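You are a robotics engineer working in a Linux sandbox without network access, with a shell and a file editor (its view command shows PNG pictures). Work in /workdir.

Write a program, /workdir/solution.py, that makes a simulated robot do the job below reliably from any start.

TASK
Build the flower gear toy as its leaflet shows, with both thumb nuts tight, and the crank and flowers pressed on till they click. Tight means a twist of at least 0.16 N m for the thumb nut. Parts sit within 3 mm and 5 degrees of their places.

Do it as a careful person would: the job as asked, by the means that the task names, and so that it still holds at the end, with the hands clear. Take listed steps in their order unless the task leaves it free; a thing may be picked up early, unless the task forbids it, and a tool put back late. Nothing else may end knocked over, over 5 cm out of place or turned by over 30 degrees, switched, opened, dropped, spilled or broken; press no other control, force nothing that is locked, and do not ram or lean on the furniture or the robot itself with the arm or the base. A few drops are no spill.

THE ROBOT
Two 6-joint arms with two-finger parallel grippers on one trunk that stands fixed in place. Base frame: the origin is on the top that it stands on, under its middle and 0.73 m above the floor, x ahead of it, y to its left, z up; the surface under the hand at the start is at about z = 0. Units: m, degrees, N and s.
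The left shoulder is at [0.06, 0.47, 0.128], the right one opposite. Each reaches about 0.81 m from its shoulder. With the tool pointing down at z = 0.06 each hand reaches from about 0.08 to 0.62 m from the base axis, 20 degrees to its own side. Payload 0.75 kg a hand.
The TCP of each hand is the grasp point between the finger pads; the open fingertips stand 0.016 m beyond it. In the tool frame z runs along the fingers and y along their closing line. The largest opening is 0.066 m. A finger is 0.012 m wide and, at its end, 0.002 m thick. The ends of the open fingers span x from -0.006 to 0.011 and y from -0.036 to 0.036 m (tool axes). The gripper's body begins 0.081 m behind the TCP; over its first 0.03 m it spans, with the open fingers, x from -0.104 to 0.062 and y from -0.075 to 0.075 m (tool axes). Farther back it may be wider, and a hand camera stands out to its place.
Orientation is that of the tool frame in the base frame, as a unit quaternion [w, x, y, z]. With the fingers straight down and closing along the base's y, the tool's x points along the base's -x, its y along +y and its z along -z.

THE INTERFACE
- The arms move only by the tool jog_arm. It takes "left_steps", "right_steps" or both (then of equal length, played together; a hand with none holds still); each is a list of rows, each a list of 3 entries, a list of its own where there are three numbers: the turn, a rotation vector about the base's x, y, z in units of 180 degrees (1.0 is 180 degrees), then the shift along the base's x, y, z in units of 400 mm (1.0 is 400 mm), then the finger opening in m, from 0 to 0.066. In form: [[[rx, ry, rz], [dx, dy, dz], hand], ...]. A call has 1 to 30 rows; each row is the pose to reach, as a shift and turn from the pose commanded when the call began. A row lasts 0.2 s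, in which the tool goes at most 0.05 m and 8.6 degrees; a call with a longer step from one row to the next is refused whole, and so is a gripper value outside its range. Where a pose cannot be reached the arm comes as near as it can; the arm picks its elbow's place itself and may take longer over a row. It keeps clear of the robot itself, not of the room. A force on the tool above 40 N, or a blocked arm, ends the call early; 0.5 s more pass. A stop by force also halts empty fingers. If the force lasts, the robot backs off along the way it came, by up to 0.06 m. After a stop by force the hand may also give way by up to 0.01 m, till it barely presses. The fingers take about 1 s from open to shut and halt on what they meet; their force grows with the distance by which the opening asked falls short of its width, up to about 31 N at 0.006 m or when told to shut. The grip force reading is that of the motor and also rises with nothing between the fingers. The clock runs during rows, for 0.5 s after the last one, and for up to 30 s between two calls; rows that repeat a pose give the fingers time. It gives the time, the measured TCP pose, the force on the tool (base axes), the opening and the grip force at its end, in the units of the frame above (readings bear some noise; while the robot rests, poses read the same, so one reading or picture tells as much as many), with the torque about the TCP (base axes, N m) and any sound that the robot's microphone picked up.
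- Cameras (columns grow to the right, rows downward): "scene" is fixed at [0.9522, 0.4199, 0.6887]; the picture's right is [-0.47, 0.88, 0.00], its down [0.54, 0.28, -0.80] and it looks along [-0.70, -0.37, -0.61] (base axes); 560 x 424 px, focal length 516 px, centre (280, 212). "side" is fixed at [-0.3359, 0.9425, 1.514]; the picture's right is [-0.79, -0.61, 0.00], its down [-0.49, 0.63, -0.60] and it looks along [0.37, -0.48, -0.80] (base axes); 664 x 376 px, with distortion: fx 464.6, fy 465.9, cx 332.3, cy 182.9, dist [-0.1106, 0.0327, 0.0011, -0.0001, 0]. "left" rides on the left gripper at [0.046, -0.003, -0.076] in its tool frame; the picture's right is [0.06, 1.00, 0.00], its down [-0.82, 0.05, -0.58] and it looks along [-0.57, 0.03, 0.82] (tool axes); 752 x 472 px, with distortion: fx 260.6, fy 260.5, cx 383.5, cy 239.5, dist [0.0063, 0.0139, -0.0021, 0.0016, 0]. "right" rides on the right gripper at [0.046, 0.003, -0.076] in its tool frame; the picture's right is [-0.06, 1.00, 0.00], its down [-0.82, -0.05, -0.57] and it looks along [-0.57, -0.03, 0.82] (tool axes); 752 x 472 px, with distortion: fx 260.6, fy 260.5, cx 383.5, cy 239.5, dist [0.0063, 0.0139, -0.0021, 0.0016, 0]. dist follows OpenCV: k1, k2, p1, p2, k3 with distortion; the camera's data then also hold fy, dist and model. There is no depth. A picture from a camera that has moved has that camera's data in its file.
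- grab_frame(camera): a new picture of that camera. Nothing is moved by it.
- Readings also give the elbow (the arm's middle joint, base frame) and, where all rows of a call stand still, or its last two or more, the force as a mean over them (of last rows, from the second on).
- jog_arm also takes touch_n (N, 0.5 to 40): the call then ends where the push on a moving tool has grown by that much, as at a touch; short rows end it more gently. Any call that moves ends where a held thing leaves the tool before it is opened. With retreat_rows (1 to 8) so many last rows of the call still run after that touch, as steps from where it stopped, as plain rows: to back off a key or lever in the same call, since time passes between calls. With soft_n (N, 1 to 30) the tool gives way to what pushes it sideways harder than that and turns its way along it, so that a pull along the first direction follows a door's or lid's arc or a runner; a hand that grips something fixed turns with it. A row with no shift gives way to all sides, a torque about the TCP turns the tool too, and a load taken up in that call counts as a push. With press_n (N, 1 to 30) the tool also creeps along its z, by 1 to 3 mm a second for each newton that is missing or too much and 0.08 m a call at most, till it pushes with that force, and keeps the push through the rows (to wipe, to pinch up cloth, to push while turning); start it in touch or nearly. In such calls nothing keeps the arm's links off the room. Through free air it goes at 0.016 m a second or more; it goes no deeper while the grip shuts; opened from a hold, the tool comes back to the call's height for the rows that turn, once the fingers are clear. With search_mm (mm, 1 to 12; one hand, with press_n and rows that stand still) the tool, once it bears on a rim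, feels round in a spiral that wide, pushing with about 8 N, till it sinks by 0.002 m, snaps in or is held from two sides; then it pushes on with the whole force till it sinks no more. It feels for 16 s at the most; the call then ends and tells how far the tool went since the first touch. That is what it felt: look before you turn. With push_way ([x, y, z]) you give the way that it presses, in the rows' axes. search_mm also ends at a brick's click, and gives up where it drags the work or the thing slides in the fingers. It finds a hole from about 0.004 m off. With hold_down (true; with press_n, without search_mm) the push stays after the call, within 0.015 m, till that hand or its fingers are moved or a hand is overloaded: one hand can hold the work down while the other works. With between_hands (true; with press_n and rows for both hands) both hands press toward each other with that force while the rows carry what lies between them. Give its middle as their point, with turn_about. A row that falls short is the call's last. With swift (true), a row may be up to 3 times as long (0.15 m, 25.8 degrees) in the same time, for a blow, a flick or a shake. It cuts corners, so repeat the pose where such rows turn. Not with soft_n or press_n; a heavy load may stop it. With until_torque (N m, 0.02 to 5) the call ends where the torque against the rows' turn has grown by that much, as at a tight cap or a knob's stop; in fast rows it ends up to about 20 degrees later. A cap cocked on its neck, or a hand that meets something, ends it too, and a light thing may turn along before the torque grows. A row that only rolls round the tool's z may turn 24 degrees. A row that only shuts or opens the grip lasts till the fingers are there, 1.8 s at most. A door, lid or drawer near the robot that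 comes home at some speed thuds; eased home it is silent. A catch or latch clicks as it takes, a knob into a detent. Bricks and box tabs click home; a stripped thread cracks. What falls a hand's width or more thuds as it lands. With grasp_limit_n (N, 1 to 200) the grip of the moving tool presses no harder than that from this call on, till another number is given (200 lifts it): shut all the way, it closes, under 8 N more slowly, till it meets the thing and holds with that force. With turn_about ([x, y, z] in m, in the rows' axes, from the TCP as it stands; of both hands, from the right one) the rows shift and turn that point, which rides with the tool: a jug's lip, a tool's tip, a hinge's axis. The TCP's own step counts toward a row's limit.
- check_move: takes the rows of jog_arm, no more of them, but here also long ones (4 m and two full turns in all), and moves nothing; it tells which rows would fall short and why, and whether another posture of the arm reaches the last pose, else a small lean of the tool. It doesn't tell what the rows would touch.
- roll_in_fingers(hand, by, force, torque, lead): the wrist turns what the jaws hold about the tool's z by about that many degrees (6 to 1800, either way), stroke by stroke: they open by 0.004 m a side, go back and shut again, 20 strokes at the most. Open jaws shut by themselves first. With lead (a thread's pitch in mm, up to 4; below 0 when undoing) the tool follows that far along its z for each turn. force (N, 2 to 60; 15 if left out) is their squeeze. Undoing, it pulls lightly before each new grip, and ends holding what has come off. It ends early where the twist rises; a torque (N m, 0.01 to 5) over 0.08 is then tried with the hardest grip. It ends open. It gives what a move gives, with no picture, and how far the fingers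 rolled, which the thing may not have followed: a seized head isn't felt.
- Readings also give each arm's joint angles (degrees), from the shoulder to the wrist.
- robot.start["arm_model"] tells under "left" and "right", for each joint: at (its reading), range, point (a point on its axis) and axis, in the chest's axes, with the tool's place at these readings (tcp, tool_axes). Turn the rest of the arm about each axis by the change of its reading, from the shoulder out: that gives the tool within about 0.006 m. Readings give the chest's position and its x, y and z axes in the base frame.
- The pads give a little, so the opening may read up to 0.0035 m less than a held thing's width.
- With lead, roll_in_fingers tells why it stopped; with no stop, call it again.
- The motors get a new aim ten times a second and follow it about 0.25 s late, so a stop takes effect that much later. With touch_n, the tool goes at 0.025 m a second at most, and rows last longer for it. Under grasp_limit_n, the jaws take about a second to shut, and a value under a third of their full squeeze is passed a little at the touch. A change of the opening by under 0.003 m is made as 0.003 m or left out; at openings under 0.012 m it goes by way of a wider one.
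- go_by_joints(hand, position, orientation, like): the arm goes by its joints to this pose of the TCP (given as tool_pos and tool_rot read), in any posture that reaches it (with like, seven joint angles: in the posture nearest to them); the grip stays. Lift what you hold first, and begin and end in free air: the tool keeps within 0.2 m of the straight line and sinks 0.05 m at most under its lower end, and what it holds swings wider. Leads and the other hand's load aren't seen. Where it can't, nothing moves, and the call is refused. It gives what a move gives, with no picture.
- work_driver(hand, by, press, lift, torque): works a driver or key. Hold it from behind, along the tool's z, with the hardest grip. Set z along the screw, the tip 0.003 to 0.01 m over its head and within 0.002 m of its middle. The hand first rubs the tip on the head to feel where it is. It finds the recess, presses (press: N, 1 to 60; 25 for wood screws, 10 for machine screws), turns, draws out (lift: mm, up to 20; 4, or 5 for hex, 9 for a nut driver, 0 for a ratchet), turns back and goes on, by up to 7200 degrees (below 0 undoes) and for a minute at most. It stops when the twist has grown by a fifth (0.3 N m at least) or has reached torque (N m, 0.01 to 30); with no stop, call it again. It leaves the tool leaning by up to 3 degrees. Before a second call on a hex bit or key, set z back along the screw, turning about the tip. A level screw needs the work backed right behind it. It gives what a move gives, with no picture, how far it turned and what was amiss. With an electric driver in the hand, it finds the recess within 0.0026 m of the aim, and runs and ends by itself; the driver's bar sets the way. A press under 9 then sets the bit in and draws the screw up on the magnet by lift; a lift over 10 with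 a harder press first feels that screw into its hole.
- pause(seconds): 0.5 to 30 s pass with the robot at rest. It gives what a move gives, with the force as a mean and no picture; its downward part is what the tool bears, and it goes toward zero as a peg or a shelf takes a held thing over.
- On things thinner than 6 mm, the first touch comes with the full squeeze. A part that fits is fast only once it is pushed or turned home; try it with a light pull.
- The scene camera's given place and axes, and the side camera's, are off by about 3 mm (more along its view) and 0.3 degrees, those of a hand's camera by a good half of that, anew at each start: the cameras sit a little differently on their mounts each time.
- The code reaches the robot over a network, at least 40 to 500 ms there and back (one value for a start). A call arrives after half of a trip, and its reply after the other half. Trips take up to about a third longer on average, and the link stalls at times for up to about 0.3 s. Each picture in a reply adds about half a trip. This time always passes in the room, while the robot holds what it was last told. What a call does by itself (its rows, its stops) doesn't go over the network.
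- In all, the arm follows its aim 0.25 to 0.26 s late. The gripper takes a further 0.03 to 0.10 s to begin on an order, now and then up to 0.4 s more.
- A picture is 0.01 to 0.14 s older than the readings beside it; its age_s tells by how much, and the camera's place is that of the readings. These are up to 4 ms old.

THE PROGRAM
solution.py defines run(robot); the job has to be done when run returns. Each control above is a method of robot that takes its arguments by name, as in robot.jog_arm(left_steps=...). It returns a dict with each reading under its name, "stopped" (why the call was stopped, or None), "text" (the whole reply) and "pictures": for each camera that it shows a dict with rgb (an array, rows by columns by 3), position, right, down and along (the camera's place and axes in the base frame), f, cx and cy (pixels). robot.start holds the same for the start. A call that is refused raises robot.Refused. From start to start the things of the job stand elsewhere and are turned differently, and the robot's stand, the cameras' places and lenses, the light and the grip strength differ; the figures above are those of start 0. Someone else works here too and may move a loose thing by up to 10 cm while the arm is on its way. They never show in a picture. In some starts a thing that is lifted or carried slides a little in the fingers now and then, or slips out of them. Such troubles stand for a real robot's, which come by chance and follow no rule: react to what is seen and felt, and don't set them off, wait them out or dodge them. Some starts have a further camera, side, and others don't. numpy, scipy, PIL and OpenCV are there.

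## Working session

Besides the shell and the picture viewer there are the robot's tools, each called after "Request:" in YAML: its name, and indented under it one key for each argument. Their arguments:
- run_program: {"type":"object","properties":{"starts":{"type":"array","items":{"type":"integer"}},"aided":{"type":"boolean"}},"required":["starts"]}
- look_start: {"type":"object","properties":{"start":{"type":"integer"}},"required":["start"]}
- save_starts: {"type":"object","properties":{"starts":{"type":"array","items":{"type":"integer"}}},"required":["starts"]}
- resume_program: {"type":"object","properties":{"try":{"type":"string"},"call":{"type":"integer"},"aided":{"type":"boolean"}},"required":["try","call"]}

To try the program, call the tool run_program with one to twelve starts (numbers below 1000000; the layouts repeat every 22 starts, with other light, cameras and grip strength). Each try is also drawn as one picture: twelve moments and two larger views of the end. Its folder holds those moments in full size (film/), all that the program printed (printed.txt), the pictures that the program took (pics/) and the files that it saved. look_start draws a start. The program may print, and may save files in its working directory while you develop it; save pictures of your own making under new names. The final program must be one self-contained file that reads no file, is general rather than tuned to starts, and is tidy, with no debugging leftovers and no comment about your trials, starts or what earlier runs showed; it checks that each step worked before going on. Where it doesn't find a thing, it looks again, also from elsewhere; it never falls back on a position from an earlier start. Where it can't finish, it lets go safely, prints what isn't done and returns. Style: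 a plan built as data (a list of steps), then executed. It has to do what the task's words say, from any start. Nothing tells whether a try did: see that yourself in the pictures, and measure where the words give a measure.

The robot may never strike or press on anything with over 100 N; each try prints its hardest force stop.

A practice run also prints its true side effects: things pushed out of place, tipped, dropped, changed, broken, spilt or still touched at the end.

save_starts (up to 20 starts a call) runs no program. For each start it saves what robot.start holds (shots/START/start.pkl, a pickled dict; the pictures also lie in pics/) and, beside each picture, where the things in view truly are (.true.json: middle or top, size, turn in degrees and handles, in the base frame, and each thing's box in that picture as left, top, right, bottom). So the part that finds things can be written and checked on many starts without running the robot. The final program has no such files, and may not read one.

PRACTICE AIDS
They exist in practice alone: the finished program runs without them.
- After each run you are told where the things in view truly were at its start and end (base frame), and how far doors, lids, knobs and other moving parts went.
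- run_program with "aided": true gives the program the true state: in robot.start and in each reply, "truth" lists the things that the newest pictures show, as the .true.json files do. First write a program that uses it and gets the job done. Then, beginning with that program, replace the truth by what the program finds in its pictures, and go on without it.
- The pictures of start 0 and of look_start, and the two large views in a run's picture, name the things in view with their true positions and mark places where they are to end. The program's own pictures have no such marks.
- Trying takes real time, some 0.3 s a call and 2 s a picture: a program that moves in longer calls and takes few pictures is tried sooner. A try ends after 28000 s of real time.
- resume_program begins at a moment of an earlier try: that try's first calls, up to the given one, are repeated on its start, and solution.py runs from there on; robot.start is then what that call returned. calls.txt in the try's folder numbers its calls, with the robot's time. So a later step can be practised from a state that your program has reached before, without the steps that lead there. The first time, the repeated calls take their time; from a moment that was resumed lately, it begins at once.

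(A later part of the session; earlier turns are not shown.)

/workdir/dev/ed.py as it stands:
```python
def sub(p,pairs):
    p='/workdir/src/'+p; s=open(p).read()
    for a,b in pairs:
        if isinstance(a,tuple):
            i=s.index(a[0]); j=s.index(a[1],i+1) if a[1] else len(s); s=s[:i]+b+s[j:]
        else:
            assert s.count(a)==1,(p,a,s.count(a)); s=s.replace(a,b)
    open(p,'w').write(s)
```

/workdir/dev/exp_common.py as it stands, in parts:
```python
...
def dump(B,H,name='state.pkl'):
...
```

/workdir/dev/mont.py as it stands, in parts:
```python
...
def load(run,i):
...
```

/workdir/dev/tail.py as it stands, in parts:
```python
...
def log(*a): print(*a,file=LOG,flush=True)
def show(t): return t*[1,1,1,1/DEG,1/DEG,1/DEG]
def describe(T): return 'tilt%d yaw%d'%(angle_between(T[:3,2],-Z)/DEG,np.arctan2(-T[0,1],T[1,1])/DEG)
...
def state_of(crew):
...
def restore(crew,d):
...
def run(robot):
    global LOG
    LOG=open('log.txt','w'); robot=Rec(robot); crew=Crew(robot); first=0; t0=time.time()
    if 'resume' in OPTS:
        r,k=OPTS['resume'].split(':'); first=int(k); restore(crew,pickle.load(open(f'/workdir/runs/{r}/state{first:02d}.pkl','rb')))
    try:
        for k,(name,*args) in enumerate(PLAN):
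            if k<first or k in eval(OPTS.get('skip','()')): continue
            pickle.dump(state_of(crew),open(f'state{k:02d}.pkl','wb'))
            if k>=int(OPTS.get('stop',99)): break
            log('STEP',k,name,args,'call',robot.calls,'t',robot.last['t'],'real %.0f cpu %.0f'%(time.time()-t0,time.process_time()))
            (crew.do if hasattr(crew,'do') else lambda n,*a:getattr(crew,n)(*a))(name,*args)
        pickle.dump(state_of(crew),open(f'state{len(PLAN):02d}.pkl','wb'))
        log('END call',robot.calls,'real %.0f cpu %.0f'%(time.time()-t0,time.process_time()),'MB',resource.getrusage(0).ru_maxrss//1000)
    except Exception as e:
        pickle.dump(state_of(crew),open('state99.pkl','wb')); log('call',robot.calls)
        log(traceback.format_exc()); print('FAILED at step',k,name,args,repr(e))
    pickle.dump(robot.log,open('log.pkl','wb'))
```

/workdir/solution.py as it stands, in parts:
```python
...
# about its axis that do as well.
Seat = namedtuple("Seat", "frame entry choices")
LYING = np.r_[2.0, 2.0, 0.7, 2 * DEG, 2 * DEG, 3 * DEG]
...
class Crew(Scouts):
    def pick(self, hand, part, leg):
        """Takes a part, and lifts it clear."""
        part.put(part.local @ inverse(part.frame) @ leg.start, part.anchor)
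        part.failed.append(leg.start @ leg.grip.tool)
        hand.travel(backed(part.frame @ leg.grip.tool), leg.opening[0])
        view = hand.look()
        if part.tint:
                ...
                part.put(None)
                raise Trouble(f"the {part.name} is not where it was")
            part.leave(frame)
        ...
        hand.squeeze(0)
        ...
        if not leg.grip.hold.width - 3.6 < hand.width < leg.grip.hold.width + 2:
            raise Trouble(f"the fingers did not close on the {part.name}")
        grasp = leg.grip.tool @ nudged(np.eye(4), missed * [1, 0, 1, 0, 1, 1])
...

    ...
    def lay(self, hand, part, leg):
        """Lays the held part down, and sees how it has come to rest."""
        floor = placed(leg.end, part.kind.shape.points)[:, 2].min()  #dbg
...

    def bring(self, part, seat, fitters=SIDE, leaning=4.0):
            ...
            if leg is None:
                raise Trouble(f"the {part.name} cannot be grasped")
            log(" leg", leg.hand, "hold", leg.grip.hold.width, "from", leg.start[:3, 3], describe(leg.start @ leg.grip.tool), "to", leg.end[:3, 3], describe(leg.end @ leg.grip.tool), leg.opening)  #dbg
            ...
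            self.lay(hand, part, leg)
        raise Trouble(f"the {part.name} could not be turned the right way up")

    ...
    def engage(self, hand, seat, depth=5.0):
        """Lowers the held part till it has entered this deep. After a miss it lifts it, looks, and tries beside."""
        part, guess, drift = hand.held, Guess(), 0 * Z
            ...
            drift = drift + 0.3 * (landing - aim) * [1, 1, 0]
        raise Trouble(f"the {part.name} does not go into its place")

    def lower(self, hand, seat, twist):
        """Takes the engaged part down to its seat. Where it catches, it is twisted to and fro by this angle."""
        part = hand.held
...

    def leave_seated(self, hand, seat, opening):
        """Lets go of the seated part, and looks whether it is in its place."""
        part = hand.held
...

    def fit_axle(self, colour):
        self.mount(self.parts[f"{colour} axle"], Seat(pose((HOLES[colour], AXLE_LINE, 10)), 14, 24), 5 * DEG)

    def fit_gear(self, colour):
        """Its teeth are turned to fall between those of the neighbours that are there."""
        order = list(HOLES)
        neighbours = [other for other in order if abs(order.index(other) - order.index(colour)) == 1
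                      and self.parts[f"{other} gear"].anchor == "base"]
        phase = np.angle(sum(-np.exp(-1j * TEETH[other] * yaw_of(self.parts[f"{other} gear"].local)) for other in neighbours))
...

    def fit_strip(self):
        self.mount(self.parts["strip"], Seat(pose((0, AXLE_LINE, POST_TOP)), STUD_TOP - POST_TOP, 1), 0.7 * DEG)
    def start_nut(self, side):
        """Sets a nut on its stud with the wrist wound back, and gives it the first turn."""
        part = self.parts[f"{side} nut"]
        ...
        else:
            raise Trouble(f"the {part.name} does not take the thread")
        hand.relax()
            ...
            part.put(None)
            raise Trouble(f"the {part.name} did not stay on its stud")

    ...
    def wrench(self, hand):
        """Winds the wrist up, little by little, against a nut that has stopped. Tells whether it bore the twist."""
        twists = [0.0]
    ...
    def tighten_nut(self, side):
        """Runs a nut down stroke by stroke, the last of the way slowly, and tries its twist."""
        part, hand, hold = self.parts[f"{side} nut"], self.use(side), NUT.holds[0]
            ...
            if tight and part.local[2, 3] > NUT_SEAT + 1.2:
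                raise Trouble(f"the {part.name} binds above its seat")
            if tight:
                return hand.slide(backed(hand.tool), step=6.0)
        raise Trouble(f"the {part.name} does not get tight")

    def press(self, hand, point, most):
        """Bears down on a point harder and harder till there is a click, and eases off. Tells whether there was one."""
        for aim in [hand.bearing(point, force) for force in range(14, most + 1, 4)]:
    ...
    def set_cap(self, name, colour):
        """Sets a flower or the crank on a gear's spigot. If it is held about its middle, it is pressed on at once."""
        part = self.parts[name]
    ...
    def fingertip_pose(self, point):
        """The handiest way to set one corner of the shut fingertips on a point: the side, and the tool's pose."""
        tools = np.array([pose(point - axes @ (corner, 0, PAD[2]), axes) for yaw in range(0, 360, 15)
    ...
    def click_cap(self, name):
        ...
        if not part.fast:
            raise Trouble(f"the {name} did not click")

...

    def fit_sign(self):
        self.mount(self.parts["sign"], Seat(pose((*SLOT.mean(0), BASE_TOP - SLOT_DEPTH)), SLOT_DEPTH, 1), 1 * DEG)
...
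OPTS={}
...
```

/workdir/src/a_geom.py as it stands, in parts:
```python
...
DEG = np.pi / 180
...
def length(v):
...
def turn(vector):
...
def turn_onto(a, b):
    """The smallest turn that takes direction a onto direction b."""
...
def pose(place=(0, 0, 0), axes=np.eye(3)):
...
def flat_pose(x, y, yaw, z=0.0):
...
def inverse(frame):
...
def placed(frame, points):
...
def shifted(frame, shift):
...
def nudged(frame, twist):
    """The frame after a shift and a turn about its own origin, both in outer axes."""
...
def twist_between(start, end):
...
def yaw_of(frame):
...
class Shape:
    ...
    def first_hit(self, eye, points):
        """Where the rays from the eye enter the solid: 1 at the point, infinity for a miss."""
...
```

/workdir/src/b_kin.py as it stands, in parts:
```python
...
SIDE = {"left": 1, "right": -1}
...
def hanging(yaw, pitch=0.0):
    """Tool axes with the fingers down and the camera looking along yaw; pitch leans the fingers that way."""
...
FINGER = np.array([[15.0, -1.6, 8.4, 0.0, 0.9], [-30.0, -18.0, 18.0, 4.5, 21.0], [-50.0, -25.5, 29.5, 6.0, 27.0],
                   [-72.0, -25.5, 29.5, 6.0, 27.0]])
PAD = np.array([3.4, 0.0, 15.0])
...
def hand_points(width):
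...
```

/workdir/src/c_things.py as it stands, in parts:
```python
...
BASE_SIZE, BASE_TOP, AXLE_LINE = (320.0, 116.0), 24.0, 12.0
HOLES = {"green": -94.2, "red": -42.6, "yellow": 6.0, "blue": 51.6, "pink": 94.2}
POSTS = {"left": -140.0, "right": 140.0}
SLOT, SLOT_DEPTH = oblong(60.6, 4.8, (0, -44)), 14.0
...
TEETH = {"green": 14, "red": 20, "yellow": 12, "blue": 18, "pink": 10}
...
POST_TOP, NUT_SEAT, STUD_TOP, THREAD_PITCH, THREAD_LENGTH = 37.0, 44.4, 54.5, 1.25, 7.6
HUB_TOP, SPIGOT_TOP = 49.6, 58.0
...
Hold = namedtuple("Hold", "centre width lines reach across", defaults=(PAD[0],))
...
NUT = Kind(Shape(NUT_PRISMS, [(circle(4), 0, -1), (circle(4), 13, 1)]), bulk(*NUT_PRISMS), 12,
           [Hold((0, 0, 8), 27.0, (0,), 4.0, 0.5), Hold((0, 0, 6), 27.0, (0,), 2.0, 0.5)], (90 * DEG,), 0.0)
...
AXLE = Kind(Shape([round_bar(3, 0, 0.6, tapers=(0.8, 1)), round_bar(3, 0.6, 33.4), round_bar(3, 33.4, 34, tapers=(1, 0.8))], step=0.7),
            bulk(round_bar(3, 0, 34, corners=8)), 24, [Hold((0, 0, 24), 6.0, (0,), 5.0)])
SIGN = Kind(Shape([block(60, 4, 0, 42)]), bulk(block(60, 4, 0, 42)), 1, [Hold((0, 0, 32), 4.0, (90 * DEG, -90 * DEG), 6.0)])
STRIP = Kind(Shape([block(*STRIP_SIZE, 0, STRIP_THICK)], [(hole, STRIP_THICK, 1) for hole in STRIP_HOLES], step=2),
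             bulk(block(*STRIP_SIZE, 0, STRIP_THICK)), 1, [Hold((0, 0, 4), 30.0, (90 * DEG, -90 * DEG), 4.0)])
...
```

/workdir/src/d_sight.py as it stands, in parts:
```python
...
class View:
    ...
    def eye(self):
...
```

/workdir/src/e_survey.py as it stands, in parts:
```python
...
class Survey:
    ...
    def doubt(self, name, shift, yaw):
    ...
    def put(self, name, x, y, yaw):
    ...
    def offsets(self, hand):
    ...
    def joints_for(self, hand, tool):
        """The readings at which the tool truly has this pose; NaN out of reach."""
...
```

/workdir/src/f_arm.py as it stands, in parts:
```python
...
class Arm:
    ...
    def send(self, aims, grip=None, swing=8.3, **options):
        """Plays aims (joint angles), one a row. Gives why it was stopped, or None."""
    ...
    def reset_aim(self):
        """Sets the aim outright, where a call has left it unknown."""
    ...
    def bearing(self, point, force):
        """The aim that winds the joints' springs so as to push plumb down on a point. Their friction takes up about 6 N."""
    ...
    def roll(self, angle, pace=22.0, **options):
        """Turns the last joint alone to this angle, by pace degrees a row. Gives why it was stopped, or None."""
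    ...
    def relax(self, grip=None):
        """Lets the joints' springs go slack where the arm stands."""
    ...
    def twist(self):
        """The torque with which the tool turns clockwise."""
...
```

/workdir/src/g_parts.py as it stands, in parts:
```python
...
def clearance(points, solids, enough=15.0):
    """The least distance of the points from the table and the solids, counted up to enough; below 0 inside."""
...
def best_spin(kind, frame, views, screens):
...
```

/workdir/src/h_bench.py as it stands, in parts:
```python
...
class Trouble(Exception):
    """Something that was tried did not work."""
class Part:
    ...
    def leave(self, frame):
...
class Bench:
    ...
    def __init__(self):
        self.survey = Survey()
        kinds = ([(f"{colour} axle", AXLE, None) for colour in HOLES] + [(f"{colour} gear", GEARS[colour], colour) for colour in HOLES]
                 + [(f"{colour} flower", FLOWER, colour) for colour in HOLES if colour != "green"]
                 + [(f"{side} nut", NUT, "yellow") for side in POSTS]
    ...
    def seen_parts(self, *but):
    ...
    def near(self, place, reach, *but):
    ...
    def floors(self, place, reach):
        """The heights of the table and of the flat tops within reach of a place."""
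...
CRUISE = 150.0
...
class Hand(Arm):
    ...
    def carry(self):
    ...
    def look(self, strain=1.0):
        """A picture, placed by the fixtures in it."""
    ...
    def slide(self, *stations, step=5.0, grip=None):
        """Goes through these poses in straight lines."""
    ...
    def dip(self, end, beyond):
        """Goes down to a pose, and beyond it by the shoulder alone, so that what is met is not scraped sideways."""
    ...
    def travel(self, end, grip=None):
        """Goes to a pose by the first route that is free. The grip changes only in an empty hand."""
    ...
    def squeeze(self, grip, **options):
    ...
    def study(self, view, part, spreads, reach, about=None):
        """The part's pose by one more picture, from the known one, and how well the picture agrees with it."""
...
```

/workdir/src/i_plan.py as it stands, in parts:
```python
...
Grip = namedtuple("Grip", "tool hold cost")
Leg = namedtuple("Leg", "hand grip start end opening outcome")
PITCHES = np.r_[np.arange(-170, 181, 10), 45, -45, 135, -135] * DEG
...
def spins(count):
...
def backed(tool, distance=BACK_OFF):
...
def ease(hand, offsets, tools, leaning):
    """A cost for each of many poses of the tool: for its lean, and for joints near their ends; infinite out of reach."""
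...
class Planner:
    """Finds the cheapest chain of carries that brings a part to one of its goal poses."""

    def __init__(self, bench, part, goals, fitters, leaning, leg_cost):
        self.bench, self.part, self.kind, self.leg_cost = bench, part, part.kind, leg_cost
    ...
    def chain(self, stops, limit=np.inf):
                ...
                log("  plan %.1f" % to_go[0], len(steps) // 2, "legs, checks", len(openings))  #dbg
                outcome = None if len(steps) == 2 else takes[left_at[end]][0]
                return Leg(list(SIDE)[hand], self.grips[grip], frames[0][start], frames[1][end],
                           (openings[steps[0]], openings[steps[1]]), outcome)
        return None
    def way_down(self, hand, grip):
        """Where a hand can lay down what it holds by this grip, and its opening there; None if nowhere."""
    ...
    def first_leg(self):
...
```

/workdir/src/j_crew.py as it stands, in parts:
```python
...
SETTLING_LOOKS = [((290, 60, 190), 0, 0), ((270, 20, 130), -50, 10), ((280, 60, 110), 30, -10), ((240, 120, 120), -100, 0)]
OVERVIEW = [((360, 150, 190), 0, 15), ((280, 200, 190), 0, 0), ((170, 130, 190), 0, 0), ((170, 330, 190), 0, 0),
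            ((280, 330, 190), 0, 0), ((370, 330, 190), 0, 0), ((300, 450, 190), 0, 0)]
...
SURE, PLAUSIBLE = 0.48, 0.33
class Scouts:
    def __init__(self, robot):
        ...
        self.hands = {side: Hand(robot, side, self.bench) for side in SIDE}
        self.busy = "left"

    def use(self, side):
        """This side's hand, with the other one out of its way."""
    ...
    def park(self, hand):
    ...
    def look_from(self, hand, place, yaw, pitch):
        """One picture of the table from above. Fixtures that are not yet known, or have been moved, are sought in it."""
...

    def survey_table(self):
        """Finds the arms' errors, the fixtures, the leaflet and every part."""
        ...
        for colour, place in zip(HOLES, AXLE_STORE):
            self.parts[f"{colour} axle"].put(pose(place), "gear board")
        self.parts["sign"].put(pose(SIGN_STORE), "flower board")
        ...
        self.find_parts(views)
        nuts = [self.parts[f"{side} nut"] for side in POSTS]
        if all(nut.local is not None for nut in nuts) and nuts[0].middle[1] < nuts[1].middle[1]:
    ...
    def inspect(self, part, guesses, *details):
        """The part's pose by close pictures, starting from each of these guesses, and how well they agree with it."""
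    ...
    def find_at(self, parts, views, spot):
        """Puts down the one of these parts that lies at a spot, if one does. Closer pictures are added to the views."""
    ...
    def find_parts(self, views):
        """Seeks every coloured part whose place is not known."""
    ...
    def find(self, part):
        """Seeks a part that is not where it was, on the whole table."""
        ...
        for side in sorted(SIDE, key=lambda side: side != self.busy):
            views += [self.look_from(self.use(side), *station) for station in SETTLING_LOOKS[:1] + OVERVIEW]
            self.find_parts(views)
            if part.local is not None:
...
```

```bash
cd /workdir; cp -r src /workdir/tmp/src_bak_031; cat > src/k_job.py <<'E'
from j_crew import *


# ---------------------------------------------------------------- both hands: handling the parts

# A part's pose in the base when it is home, how high above that it meets its counterpart, and the number of turns
# about its axis that do as well.
Seat = namedtuple("Seat", "frame entry choices")
LYING = np.r_[2.0, 2.0, 0.7, 2 * DEG, 2 * DEG, 3 * DEG]
SEATED = np.r_[1.0, 1.0, 2.0, 2 * DEG, 2 * DEG, 3 * DEG]
HELD = np.r_[1.5, 0.3, 1.0, 1 * DEG, 3 * DEG, 3 * DEG]
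MISFITS = [pose(height * Z, turn(Y * tilt * DEG)) for height, tilt in ((0, 0), (5, 0), (10, 0), (7, 10), (7, -10))]
SLACK, FAINT = 3.5, 0.22
WOUND_BACK, WOUND_UP, CLEAR_OF_NUT, TIGHT = -105 * DEG, 158 * DEG, 43.0, 0.3


class Guess:
    """Where an opening truly is, beside its measured place along some ways, in view of the misses so far."""

    def __init__(self, ways, catch):
        self.ways, self.catch = ways, catch
        self.places = np.stack(np.meshgrid(*[np.arange(-3.6, 3.7, 0.3)] * len(ways)), -1).reshape(-1, len(ways))
        self.odds = 1 / (1 + (self.places ** 2).sum(1) / 2) ** 3

    def chances(self, landing, catch):
        return 1 / (1 + (((self.places - landing) ** 2).sum(-1) / catch ** 2) ** 2)

    def best(self):
        return self.places[np.argmax(self.chances(self.places[:, None], 1.2 * self.catch) @ self.odds)] @ self.ways

    def missed(self, landing):
        self.odds = self.odds * (1 - 0.85 * self.chances(self.ways @ landing, self.catch))


class Carriers(Scouts):
    def pick(self, hand, part, leg):
        """Takes a part, and lifts it clear."""
        part.put(part.local @ inverse(part.frame) @ leg.start, part.anchor)
        part.failed.append(leg.start @ leg.grip.tool)
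        hand.travel(backed(part.frame @ leg.grip.tool), leg.opening[0])
        view = hand.look()
        frame, agrees = hand.study(view, part, LYING, 8)
        log("  before", "%.2f" % agrees, show(twist_between(part.frame, frame)))  #dbg
        if agrees < PLAUSIBLE and (part.tint or view.fits.get(part.anchor) is False):
            if part.tint:
                part.put(None)
            raise Trouble(f"the {part.name} is not where it was")
        if part.tint:
            part.leave(frame)
        target = part.frame @ leg.grip.tool
        hand.slide(backed(target, 16), target)
        missed = twist_between(np.eye(4), inverse(target) @ hand.tool)
        hand.squeeze(0)
        log("  grasp", show(missed), "width", hand.width, leg.grip.hold.width)  #dbg
        if not leg.grip.hold.width - 3.6 < hand.width < leg.grip.hold.width + 2 or hand.width < 1.5:
            raise Trouble(f"the fingers did not close on the {part.name}")
        grasp = leg.grip.tool @ nudged(np.eye(4), missed * [1, 0, 1, 0, 1, 1])
        hand.held, hand.in_hand, hand.leg = part, inverse(grasp), leg
        if part.kind is STRIP:
            self.survey.known.discard("strip")
        hand.slide(shifted(hand.tool, 22 * Z), step=4.0)

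    def study_held(self, hand, spreads=HELD):
        """Takes a picture, and measures in it how the held part sits in the fingers, unless it is too slim for that."""
        view = hand.look()
        if hand.held.kind is not AXLE and hand.held.kind is not SIGN:
            frame, agrees = hand.study(view, hand.held, spreads, 6, hand.tool @ pose(PAD - 4 * Z))
            log("  held", "%.2f" % agrees, show(twist_between(hand.in_hand, inverse(hand.tool) @ frame)))  #dbg
            if agrees > FAINT:
                hand.in_hand = inverse(hand.tool) @ frame
                hand.carry()
        return view

    def release(self, hand, opening):
        hand.squeeze(opening)
        hand.held = None
        hand.slide(backed(hand.tool), step=6.0)

    def lay(self, hand, end, opening):
        """Lays the held part down, and sees how it has come to rest."""
        part = hand.held
        floor = placed(end, part.kind.shape.points)[:, 2].min()  #dbg
        hand.travel(shifted(end, 20 * Z) @ inverse(hand.in_hand))
        self.study_held(hand)
        hand.dip(shifted(end, 0.5 * Z) @ inverse(hand.in_hand), 3.0)
        log("  laid at", placed(part.frame, part.kind.shape.points)[:, 2].min() - floor, hand.reply[hand.hand + "_force"])  #dbg
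        self.release(hand, opening + 4)
        spot, view = part.middle, hand.look()
        frame, agrees = hand.study(view, part, LYING, 6)
        log("  lies", "%.2f" % agrees, show(twist_between(part.frame, frame)))  #dbg
        part.leave(frame)
        if agrees < SURE and part.tint:
            part.put(None)
            self.find_at([part], [view], spot)

    def put_away(self, hand):
        """Lays what a hand holds on a free place, or else where it was taken from."""
        part, leg = hand.held, hand.leg
        sunk = max(self.bench.floors(leg.start[:3, 3], 0)) - placed(leg.start, part.kind.shape.points)[:, 2].min()
        way = Planner(self.bench, part).way_down(hand.hand, leg.grip)
        self.lay(hand, *(way or (shifted(leg.start, max(sunk, 0) * Z), leg.opening[0])))

    def bring(self, part, seat, fitters=SIDE, leaning=4.0):
        """Carries a part, changing the grip as needed, till a hand holds it ready for its seat. Gives that hand."""
        for hand in self.hands.values():
            if hand.held is part:
                return hand
        for legs in range(6):
            if part.local is None:
                self.find(part)
            base = self.survey.frame("base")
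            leg = Planner(self.bench, part, base @ seat.frame @ spins(seat.choices), fitters, leaning, 4.0 + 3 * legs).first_leg()
            if leg is None:
                raise Trouble(f"the {part.name} cannot be grasped")
            log(" leg", leg.hand, "hold", leg.grip.hold.width, "from", leg.start[:3, 3], describe(leg.start @ leg.grip.tool), "to", leg.end[:3, 3], describe(leg.end @ leg.grip.tool), leg.opening)  #dbg
            hand = self.use(leg.hand)
            hand.seat = seat._replace(frame=inverse(base) @ leg.end)
            self.pick(hand, part, leg)
            if leg.last:
                return hand
            self.lay(hand, leg.end, leg.opening[1])
        raise Trouble(f"the {part.name} could not be turned the right way up")

    def over_seat(self, hand, seat, height, beside=0):
        return shifted(self.survey.frame("base") @ seat.frame, height * Z + beside) @ inverse(hand.in_hand)

    def off_seat(self, frame, seat):
        return twist_between(self.survey.frame("base") @ seat.frame, frame)

    def engage(self, hand, seat, depth=5.0, ways=np.eye(3)[:2], catch=1.0):
        """Lowers the held part till it has entered this deep. After a miss it lifts it, looks, and tries beside."""
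        part, guess, drift = hand.held, Guess(ways, catch), 0 * Z
        hand.travel(self.over_seat(hand, seat, seat.entry + 22))
        self.study_held(hand)
        hand.clicked = False
        for _ in range(16):
            aim = guess.best()
            hand.slide(self.over_seat(hand, seat, seat.entry + 12, aim - drift), step=3.0)
            if not self.study_held(hand, HELD / 2).fits.get("base"):
                raise Trouble("the base is not where it was")
            hand.dip(self.over_seat(hand, seat, seat.entry - 3, aim - drift), 5.0)
            log("  peck", aim[:2], show(self.off_seat(part.frame, seat)), hand.reply[hand.hand + "_force"])  #dbg
            if 2.5 < seat.entry - self.off_seat(part.frame, seat)[2] < depth:
                hand.send([hand.bearing(part.frame[:3, 3], 13.0)] * 3)
                log("  bear", show(self.off_seat(part.frame, seat)), hand.reply[hand.hand + "_force"])  #dbg
            landing = self.off_seat(part.frame, seat)[:3]
            self.survey.doubt("base", 0.4, 0.15 * DEG)
            if hand.clicked or seat.entry - landing[2] > depth:
                return
            guess.missed(landing)
            drift = drift + 0.3 * (landing - aim) * [1, 1, 0]
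        raise Trouble(f"the {part.name} does not go into its place")

    def lower(self, hand, twist):
        """Takes the engaged part down to its seat. Where it catches, it is twisted to and fro by this angle."""
        part, seat = hand.held, hand.seat
        for swing in (0, 0, twist, 1.5 * twist):
            off = self.off_seat(part.frame, seat)
            beside, height = off[:3] * [0.7, 0.7, 0], max(off[2] - 5, 0)
            if swing:
                hand.slide(*[self.over_seat(hand, seat._replace(frame=seat.frame @ flat_pose(0, 0, side * swing)), height, beside)
                             for side in (1, -1)], step=2.0)
            hand.dip(self.over_seat(hand, seat, -1.0, beside), 4.0)
            log("  down", show(self.off_seat(part.frame, seat)), hand.reply[hand.hand + "_force"])  #dbg
            self.survey.doubt("base", 0.5, 0.2 * DEG)
            if self.off_seat(part.frame, seat)[2] < SLACK:
                return

    def is_home(self, frame, seat):
        off = self.off_seat(frame, seat)
        return length(off[:2]) < 2.6 and abs(off[2]) < 2.8 and length(off[3:5]) < 4.5 * DEG

    def check_seat(self, part, seat, *details):
        """Makes sure by close pictures that a part is in its place."""
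        frame, agrees = self.inspect(part, MISFITS, *details)
        log("  inspected", "%.2f" % agrees, show(self.off_seat(frame, seat)))  #dbg
        if agrees < FAINT:
            part.put(None if part.tint else part.frame)
            raise Trouble(f"the {part.name} is not to be seen in its place")
        if not self.is_home(frame, seat):
            part.leave(frame)
            raise Trouble(f"the {part.name} is not right in its place")

    def leave_seated(self, hand):
        """Lets go of the seated part, and looks whether it is in its place."""
        part, seat = hand.held, hand.seat
        hand.relax()
        self.release(hand, hand.leg.opening[1])
        part.put(seat.frame, "base")
        frame, agrees = hand.study(hand.look(), part, SEATED, 5)
        log("  seated", "%.2f" % agrees, show(self.off_seat(frame, seat)))  #dbg
        if part.kind is SIGN:
            self.check_seat(part, seat, yaw_of(self.survey.frame("base")) + np.arange(60, 121, 15) * DEG)
        elif agrees < PLAUSIBLE or not self.is_home(frame, seat):
            self.check_seat(part, seat)
        elif part.tint:
            part.put(inverse(self.survey.frame("base")) @ frame, "base")

    def mount(self, part, seat, twist):
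        hand = self.bring(part, seat)
        self.engage(hand, hand.seat)
        self.lower(hand, twist)
        self.leave_seated(hand)

    def come_clear(self, keep):
        """Backs the hands off. What they hold is laid down, unless it is to be kept and cannot be taken anew."""
        for hand in self.hands.values():
            hand.relax()
            if hand.held and hand.width < 0.3 * hand.leg.grip.hold.width:
                hand.held.put(None)
                hand.held = None
            if hand.held and hand.held.anchor == "base":
                hand.held = None
            if not hand.held and hand.grip == 0:
                hand.squeeze(hand.width + 8)
            if hand.tool[2, 3] < CRUISE - 40:
                hand.slide(shifted(hand.tool, 30 * Z) if hand.held else backed(hand.tool), step=6.0)
            if hand.held and (hand.held.tint or not keep):
                self.put_away(hand)


# ---------------------------------------------------------------- the steps of the job

class Crew(Carriers):
    def fit_axle(self, colour):
        self.mount(self.parts[f"{colour} axle"], Seat(pose((HOLES[colour], AXLE_LINE, 10)), 14, 24), 5 * DEG)

    def fit_gear(self, colour):
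        """Its teeth are turned to fall between those of the neighbours that are there."""
        order = list(HOLES)
        neighbours = [other for other in order if abs(order.index(other) - order.index(colour)) == 1
                      and self.parts[f"{other} gear"].anchor == "base"]
        phase = np.angle(sum(-np.exp(-1j * TEETH[other] * yaw_of(self.parts[f"{other} gear"].local)) for other in neighbours))
        seat = Seat(flat_pose(HOLES[colour], AXLE_LINE, phase / TEETH[colour], BASE_TOP), 20, TEETH[colour])
        self.mount(self.parts[f"{colour} gear"], seat, 7 * DEG)

    def fit_strip(self):
        self.mount(self.parts["strip"], Seat(pose((0, AXLE_LINE, POST_TOP)), STUD_TOP - POST_TOP, 1), 0.7 * DEG)

    def start_nut(self, part, side):
        """Sets a nut on its stud with the wrist wound back, and gives it the first turn."""
        hand = self.bring(part, Seat(pose((POSTS[side], AXLE_LINE, NUT_SEAT)), STUD_TOP - NUT_SEAT, 12), [side], 400.0)
        rolled = -SIDE[side] * hand.joints_for(self.over_seat(hand, hand.seat, 0))[5]
        seat = hand.seat._replace(frame=hand.seat.frame @ flat_pose(0, 0, rolled - WOUND_BACK))
        for _ in range(3):
            self.engage(hand, seat, 1.3)
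            before = self.off_seat(part.frame, seat)[2]
            if hand.roll(WOUND_UP, 12.0, until_torque=0.15):
                hand.reset_aim()
            height = self.off_seat(part.frame, seat)[2]
            log("  first turn", before, height, hand.rolled / DEG)  #dbg
            if hand.rolled > WOUND_UP - 10 * DEG and height < min(THREAD_LENGTH + 0.3, before - 0.3):
                break
            hand.roll(WOUND_BACK - 10 * DEG, 12.0)
        else:
            raise Trouble(f"the {part.name} does not take the thread")
        hand.held = None
        part.put(shifted(seat.frame, (THREAD_LENGTH - 0.75 * THREAD_PITCH) * Z), "base")
        hand.relax()
        self.wind_back(hand, part)

    def wind_back(self, hand, part):
        """Lets go of a nut, winds the wrist back, and measures how high the nut stands on its stud."""
        hand.squeeze(CLEAR_OF_NUT)
        hand.roll(WOUND_BACK)
        self.survey.doubt("base", 1.5, 0.5 * DEG)
        view = hand.look()
        part.put(inverse(self.survey.frame("base")) @ best_spin(NUT, part.frame, [view], []), "base")
        frame, agrees = hand.study(view, part, np.r_[0.4, 0.4, 1.0, 1 * DEG, 1 * DEG, 10 * DEG], 6)
        log("  nut", "%.2f" % agrees, part.local[2, 3] - NUT_SEAT, frame[2, 3] - NUT_SEAT)  #dbg
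        if agrees < PLAUSIBLE:
            hand.slide(backed(hand.tool), step=6.0)
            frame, agrees = self.inspect(part, MISFITS[:2])
            log("  inspected", "%.2f" % agrees, show(twist_between(part.frame, frame)))  #dbg
            if agrees < PLAUSIBLE or length((frame - part.frame)[:2, 3]) > 3:
                part.put(None)
                raise Trouble(f"the {part.name} did not stay on its stud")
        part.local[2, 3] = frame[2, 3]

    def grip_nut(self, hand, part):
        """Shuts the fingers on a nut that is on its stud, with the wrist wound back."""
        hold = NUT.holds[0]
        above = (hold.centre[2] + PAD[2] - hold.reach) * Z
        if length(part.frame[:3, 3] + above - hand.tool[:3, 3]) > 12 or abs(hand.rolled - WOUND_BACK) > 20 * DEG:
            rolled = -SIDE[hand.hand] * hand.joints_for(pose(part.frame[:3, 3] + above, hanging(0)))[5]
            hand.travel(backed(pose(part.frame[:3, 3] + above, hanging(rolled - WOUND_BACK))), CLEAR_OF_NUT)
            hand.look()
        hand.slide(pose(part.frame[:3, 3] + above, turn_onto(hand.tool[:3, 2], -Z) @ hand.tool[:3, :3]), step=2.0)
        hand.relax(0)

    def wrench(self, hand):
        """Winds the wrist up, little by little, against a nut that has stopped. Tells whether it bore the twist."""
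        twists = [0.0]
        while len(twists) < 16 and np.mean(twists[-2:]) < TIGHT and hand.rolled < WOUND_UP + 5 * DEG:
            hand.roll(-SIDE[hand.hand] * hand.aim[5] + 1.0 * DEG)
            twists.append(hand.twist)
        log("   twists", np.array(twists), hand.rolled / DEG)  #dbg
        return np.mean(twists[-2:]) >= TIGHT

    def tighten_nut(self, part, side):
        """Runs a nut down stroke by stroke, the last of the way slowly, and tries its twist."""
        for stroke in range(16):
            hand = self.use(side)
            self.grip_nut(hand, part)
            quick = min(WOUND_BACK + (part.local[2, 3] - NUT_SEAT - 0.9) / THREAD_PITCH * 2 * np.pi, WOUND_UP)
            stopped = quick > WOUND_BACK + 30 * DEG and hand.roll(quick, until_torque=0.15)
            if not stopped and quick < WOUND_UP:
                stopped = hand.roll(WOUND_UP - 10 * DEG, 4.0, until_torque=0.1)
            part.local[2, 3] -= THREAD_PITCH * (hand.rolled - WOUND_BACK) / (2 * np.pi)
            log("  stroke", hand.rolled / DEG, stopped, "%.2f" % hand.twist, hand.width)  #dbg
            tight = (stopped or hand.twist > 0.17) and self.wrench(hand)
            if stopped:
                hand.squeeze(CLEAR_OF_NUT)
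                hand.reset_aim()
            self.wind_back(hand, part)
            height = part.local[2, 3] - NUT_SEAT
            if tight and height > 2.0:
                raise Trouble(f"the {part.name} binds above its seat")
            if tight:
                return hand.slide(backed(hand.tool), step=6.0)
            if stroke > 2 and height > THREAD_LENGTH - 0.7:
                part.leave(part.frame)
                raise Trouble(f"the {part.name} has not taken the thread")
        raise Trouble(f"the {part.name} does not get tight")

    def fit_nut(self, side):
        part = self.parts[f"{side} nut"]
        if part.anchor != "base":
            self.start_nut(part, side)
        self.tighten_nut(part, side)

    def press(self, hand, point, most):
        """Bears down on a point harder and harder till there is a click, and eases off. Tells whether there was one."""
        for aim in [hand.bearing(point, force) for force in range(14, most + 1, 4)]:
            if hand.clicked:
                break
            if hand.send([aim] * 4):
                hand.reset_aim()
                break
            log("  press", hand.clicked, hand.tool[:3, 3], hand.reply[hand.hand + "_force"], hand.width)  #dbg
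        hand.relax()
        return hand.clicked

    def fingertip_pose(self, point):
        """The handiest way to set one corner of the shut fingertips on a point: the side, and the tool's pose."""
        tools = np.array([pose(point - axes @ (corner, 0, PAD[2]), axes) for yaw in range(0, 360, 15)
                          for pitch, corner in ((-6, FINGER[0, 1]), (6, FINGER[0, 2])) for axes in [hanging(yaw * DEG, pitch * DEG)]])
        fingers, solids = hand_points(0), self.bench.near(point, 200)
        room = np.array([clearance(placed(tool, fingers[fingers[:, 2] < 8]), solids, 5.0) for tool in tools])
        costs = np.array([ease(side, self.survey.offsets(side), tools, 2.0) + 0.3 * (5 - room) ** 2 for side in SIDE])
        side, best = np.unravel_index(np.argmin(costs), costs.shape)
        log("  tip", list(SIDE)[side], describe(tools[best]), room[best], costs.min())  #dbg
        return list(SIDE)[side], tools[best]

    def click_cap(self, part):
        """Presses a flower or the crank home with the shut fingertips. Tells whether it clicked."""
        top = 100 * Z * (1 - part.kind.shape.first_hit(100 * Z, np.zeros((1, 3)))[0])
        side, tool = self.fingertip_pose(placed(part.frame, top))
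        hand, tool = self.use(side), inverse(part.frame) @ tool
        hand.clicked = False
        hand.travel(shifted(part.frame @ tool, 25 * Z), 0)
        hand.look()
        hand.slide(shifted(part.frame @ tool, 10 * Z), step=3.0)
        hand.dip(part.frame @ tool, 3.0)
        log("  tips", show(twist_between(part.frame @ tool, hand.tool)))  #dbg
        part.fast = self.press(hand, placed(part.frame, top), 42)
        log("  tips", show(twist_between(part.frame @ tool, hand.tool)))  #dbg
        hand.slide(shifted(hand.tool, 30 * Z), step=6.0)
        self.survey.doubt("base", 0.5, 0.2 * DEG)

    def fit_cap(self, name, colour):
        """Sets a flower or the crank on a gear's spigot. If it is held about its middle, it is pressed on at once."""
        part, seat = self.parts[name], Seat(pose((HOLES[colour], AXLE_LINE, HUB_TOP)), SPIGOT_TOP - HUB_TOP, 24)
        if part.fast:
            return
        if part.anchor != "base":
            hand = self.bring(part, seat)
            self.engage(hand, hand.seat, 4.0)
            part.fast = hand.clicked or hand.leg.grip.hold.centre[0] == 0 and self.press(hand, part.frame[:3, 3], 30)
            log("  pressed", show(self.off_seat(part.frame, hand.seat)))  #dbg
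            self.leave_seated(hand)
        if not part.fast:
            self.click_cap(part)
        if not part.fast:
            self.check_seat(part, seat._replace(frame=flat_pose(*seat.frame[:2, 3], yaw_of(part.local), HUB_TOP)))
            raise Trouble(f"the {name} did not click")

    def fit_sign(self):
        """The sign goes in by the corner under the fingers, is drawn against the slot's end, and is then set upright."""
        hand = self.bring(self.parts["sign"], Seat(pose((*SLOT.mean(0), BASE_TOP - SLOT_DEPTH)), SLOT_DEPTH, 1))
        end = np.sign(hand.leg.grip.hold.centre[0])
        corner = SIGN.shape.high * [end, 0, 0]

        def tilted(inside, depth, tilt):
            lean = pose(corner + (-end * inside, 0, SLOT_DEPTH - depth), turn(Y * end * tilt * DEG))
            return Seat(hand.seat.frame @ lean @ pose(-corner), depth, 1)

        self.engage(hand, tilted(7, 7, 9), 3.5, [self.survey.frame("base")[:3, 1]] * np.ones((1, 3)), 0.5)
        beside = self.off_seat(hand.held.frame, tilted(7, 7, 9))[:3] @ np.outer(*[self.survey.frame("base")[:3, 1]] * 2)
        hand.slide(*[self.over_seat(hand, tilted(*stage), 0, beside) for stage in ((-3, 4, 8), (-4, 4, 4), (-4, 4, 0))], step=1.0)
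        log("  upright", show(self.off_seat(hand.held.frame, hand.seat)), hand.reply[hand.hand + "_force"])  #dbg
        self.lower(hand, 1 * DEG)
        self.leave_seated(hand)

    def recover(self):
        """Brings the hands clear after a trouble, and looks anew where things are."""
        self.come_clear(keep=True)
        if self.bench.seen_parts():
            self.find_parts(self.look_round(self.busy))

    def do(self, action, *details):
        """Carries out one step of the plan, with new tries after troubles. Tells whether it is done."""
        for attempt in range(7):
            try:
                if attempt:
                    self.recover()
                getattr(self, action)(*details)
                return True
            except self.faults as trouble:
                print(f"{wording(action, *details)}: {trouble}")
                log("TROUBLE", action, details, "call", self.robot.calls, trouble, "" if isinstance(trouble, Trouble) else traceback.format_exc())  #dbg
        return False

    def withdraw(self):
        """Leaves both hands empty and clear of everything."""
        for _ in range(3):
            try:
                self.come_clear(keep=False)
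                for hand in self.hands.values():
                    self.park(hand)
                return
            except self.faults as trouble:
                print(f"withdraw: {trouble}")
                log("TROUBLE withdraw", trouble, traceback.format_exc())  #dbg
        for hand in self.hands.values():
            hand.squeeze(hand.width + 10)


def wording(action, *details):
    return " ".join([action.replace("_", " "), *details[:1]])


PLAN = ([("survey_table",)]
        + [("fit_axle", colour) for colour in HOLES]
        + [("fit_gear", colour) for colour in ("red", "blue", "green", "yellow", "pink")]
        + [("fit_strip",), ("fit_nut", "right"), ("fit_nut", "left")]
        + [("fit_cap", f"{colour} flower", colour) for colour in ("blue", "red", "yellow", "pink")]
        + [("fit_cap", "crank", "green"), ("fit_sign",)])


def run(robot):
    crew, steps = Crew(robot), list(PLAN)
    while steps and crew.do(*steps[0]):
        steps.pop(0)
    crew.withdraw()
    print("Not done: " + "; ".join(wording(*step) for step in steps) if steps else "The toy is built.")
E
cd dev; python3 - <<'E'
from ed import sub
sub('c_things.py',[('[Hold((0, 0, 32), 4.0, (90 * DEG, -90 * DEG), 6.0)])','\n            [Hold((u, 0, 32), 4.0, (90 * DEG, -90 * DEG), 6.0) for u in (-20, 20)])'),('1, \n            [Hold((u','1,\n            [Hold((u')])
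sub('i_plan.py',[('"hand grip start end opening outcome"','"hand grip start end opening last"'),
 ('goals, fitters, leaning, leg_cost):','goals=None, fitters=SIDE, leaning=1.0, leg_cost=4.0):'),
 ('                outcome = None if len(steps) == 2 else takes[left_at[end]][0]\n',''),
 ('openings[steps[1]]), outcome)','openings[steps[1]]), len(steps) == 2)')])
sub('j_crew.py',[('        self.busy = "left"\n','        self.busy, self.faults = "left", (Trouble, robot.Refused, ValueError, cv2.error)\n'),
 ('    def survey_table(self):','''    def look_round(self, side):
        """Pictures of one side of the table; of the base alone if the hand holds something."""
        hand = self.use(side)
        return [self.look_from(hand, *station) for station in SETTLING_LOOKS[:1] + ([] if hand.held else OVERVIEW)]

    def survey_table(self):'''),
 ('[self.look_from(self.use(side), *station) for station in SETTLING_LOOKS[:1] + OVERVIEW]\n            self.find_parts','self.look_round(side)\n            self.find_parts')])
s=open('tail.py').read()
s=s.replace("            (crew.do if hasattr(crew,'do') else lambda n,*a:getattr(crew,n)(*a))(name,*args)\n","            if not crew.do(name,*args): print('GAVE UP at',k,name,args); log('GAVE UP'); pickle.dump(state_of(crew),open('state99.pkl','wb')); break\n")
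s=s.replace("        log('END call'","        if 'stop' not in OPTS: crew.withdraw()\n        log('END call'")
open('tail.py','w').write(s)
E
cd ..; python3 dev/build.py; grep -n "SIGN = " -A1 src/c_things.py; grep -E "^STEP" runs/031_start50/log.txt | cut -c1-70; cat dev/ovs.py | head -60
```

```text
2145 lines
77:SIGN = Kind(Shape([block(60, 4, 0, 42)]), bulk(block(60, 4, 0, 42)), 1,
78-            [Hold((u, 0, 32), 4.0, (90 * DEG, -90 * DEG), 6.0) for u in (-20, 20)])
STEP 0 survey_table [] call 0 t 0.0 real 0 cpu 1
STEP 1 fit_axle ['green'] call 58 t 94.7 real 104 cpu 20
STEP 2 fit_axle ['red'] call 74 t 140.1 real 140 cpu 20
STEP 3 fit_axle ['yellow'] call 89 t 168.0 real 165 cpu 21
STEP 4 fit_axle ['blue'] call 104 t 196.8 real 190 cpu 22
STEP 5 fit_axle ['pink'] call 119 t 225.0 real 216 cpu 22
STEP 6 fit_gear ['red'] call 134 t 253.8 real 247 cpu 23
STEP 7 fit_gear ['blue'] call 150 t 287.7 real 283 cpu 24
STEP 8 fit_gear ['green'] call 189 t 361.5 real 390 cpu 26
STEP 9 fit_gear ['yellow'] call 204 t 390.0 real 434 cpu 27
STEP 10 fit_gear ['pink'] call 249 t 476.0 real 563 cpu 31
STEP 11 fit_strip [] call 267 t 511.1 real 609 cpu 32
STEP 12 start_nut ['right'] call 283 t 543.5 real 644 cpu 33
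STEP 13 tighten_nut ['right'] call 309 t 600.3 real 707 cpu 36
STEP 14 start_nut ['left'] call 367 t 705.3 real 856 cpu 37
STEP 15 tighten_nut ['left'] call 394 t 766.5 real 923 cpu 38
STEP 16 fit_cap ['blue flower', 'blue'] call 449 t 875.4 real 1090 cpu
STEP 17 fit_cap ['red flower', 'red'] call 476 t 922.4 real 1163 cpu 4
STEP 18 fit_cap ['yellow flower', 'yellow'] call 510 t 987.4 real 1271
STEP 19 fit_cap ['pink flower', 'pink'] call 535 t 1034.0 real 1345 cp
STEP 20 fit_cap ['crank', 'green'] call 564 t 1082.9 real 1423 cpu 45
STEP 21 fit_sign [] call 602 t 1168.7 real 1528 cpu 50
"""python3 ovs.py RUN STATE snap[,snap] [crop] [scale]: overlays known parts and fixtures"""
import sys,pickle; sys.path.insert(0,'/workdir/src')
from k_job import *
from mont import load,mont
np.set_printoptions(precision=2,suppress=True,linewidth=200)
def bench_of(run,k):
    d=pickle.load(open(f'/workdir/runs/{run}/state{k:02d}.pkl','rb')); b=Bench(); b.survey.__dict__.update(d['survey']); b.whites=d['whites']
    for n,p in d['parts'].items(): b.parts[n].__dict__.update(p)
    for n,F in d['others'].items(): b.others[n]=({'robot':ROBOT_FEET,'rest':REST,'leaflet':LEAFLET}[n],F)
    return b
def view_of(b,run,i):
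    d=load(run,i); S=b.survey; q=read_joints(d['read'],d['cam'])
    v=View(d['cam'],d,q,d['read'][d['cam']+'_width']*1000); S.advance(v); S.hide_fingers(v); v.fits=S.locate(v,sorted(S.known)); return v
def draw(v,things,crop,sc):
    im=cv2.resize(v.rgb[crop[1]:crop[3],crop[0]:crop[2]],None,fx=sc,fy=sc,interpolation=cv2.INTER_CUBIC)
    for shape,F in things:
        p=placed(F,shape.edges(placed(inverse(F),v.eye))[0]); p=p[v.ahead(p)[:,2]>10]
        for q in v.pixels(p):
            if np.abs(q).max()<3000: cv2.circle(im,tuple(np.round((q-crop[:2]+0.5)*sc-0.5).astype(int)),0,(0,255,0),-1)
    return im
if __name__=='__main__':
    run=sys.argv[1]; b=bench_of(run,int(sys.argv[2])); crop=eval(sys.argv[4]) if len(sys.argv)>4 else (0,0,752,472); sc=float(sys.argv[5]) if len(sys.argv)>5 else 1.5
    ims=[]
    for i in eval('['+sys.argv[3]+']'):
        v=view_of(b,run,i); print(i,v.fits); ims.append(draw(v,[(p.kind.shape,p.frame) for p in b.seen_parts()],crop,sc))
    mont(ims,2 if len(ims)>1 else 1,'/workdir/tmp/a.png')
```

```bash
cd /workdir/dev; python3 - <<'E'
from ed import sub
sub('k_job.py',[('''            if hand.held and hand.held.anchor == "base":
                hand.held = None
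''',''),
('''        corner = SIGN.shape.high * [end, 0, 0]
''','''        corner, across = SIGN.shape.high * [end, 0, 0], self.survey.frame("base")[:3, 1]
'''),
('[self.survey.frame("base")[:3, 1]] * np.ones((1, 3)), 0.5)','across[None], 0.5)'),
('beside = self.off_seat(hand.held.frame, tilted(7, 7, 9))[:3] @ np.outer(*[self.survey.frame("base")[:3, 1]] * 2)','beside = self.off_seat(hand.held.frame, hand.seat)[:3] @ across * across')])
s=open('tail.py').read()
s=s.replace("r,k=OPTS['resume'].split(':'); first=int(k); restore(crew,pickle.load(open(f'/workdir/runs/{r}/state{first:02d}.pkl','rb')))","r,*k=OPTS['resume'].split(':'); first=int(k[-1]); restore(crew,pickle.load(open(f'/workdir/runs/{r}/state{int(k[0]):02d}.pkl','rb')))")
open('tail.py','w').write(s)
E
cd ..; python3 dev/build.py "skip=range(1,19)"
```

```text
2143 lines
```

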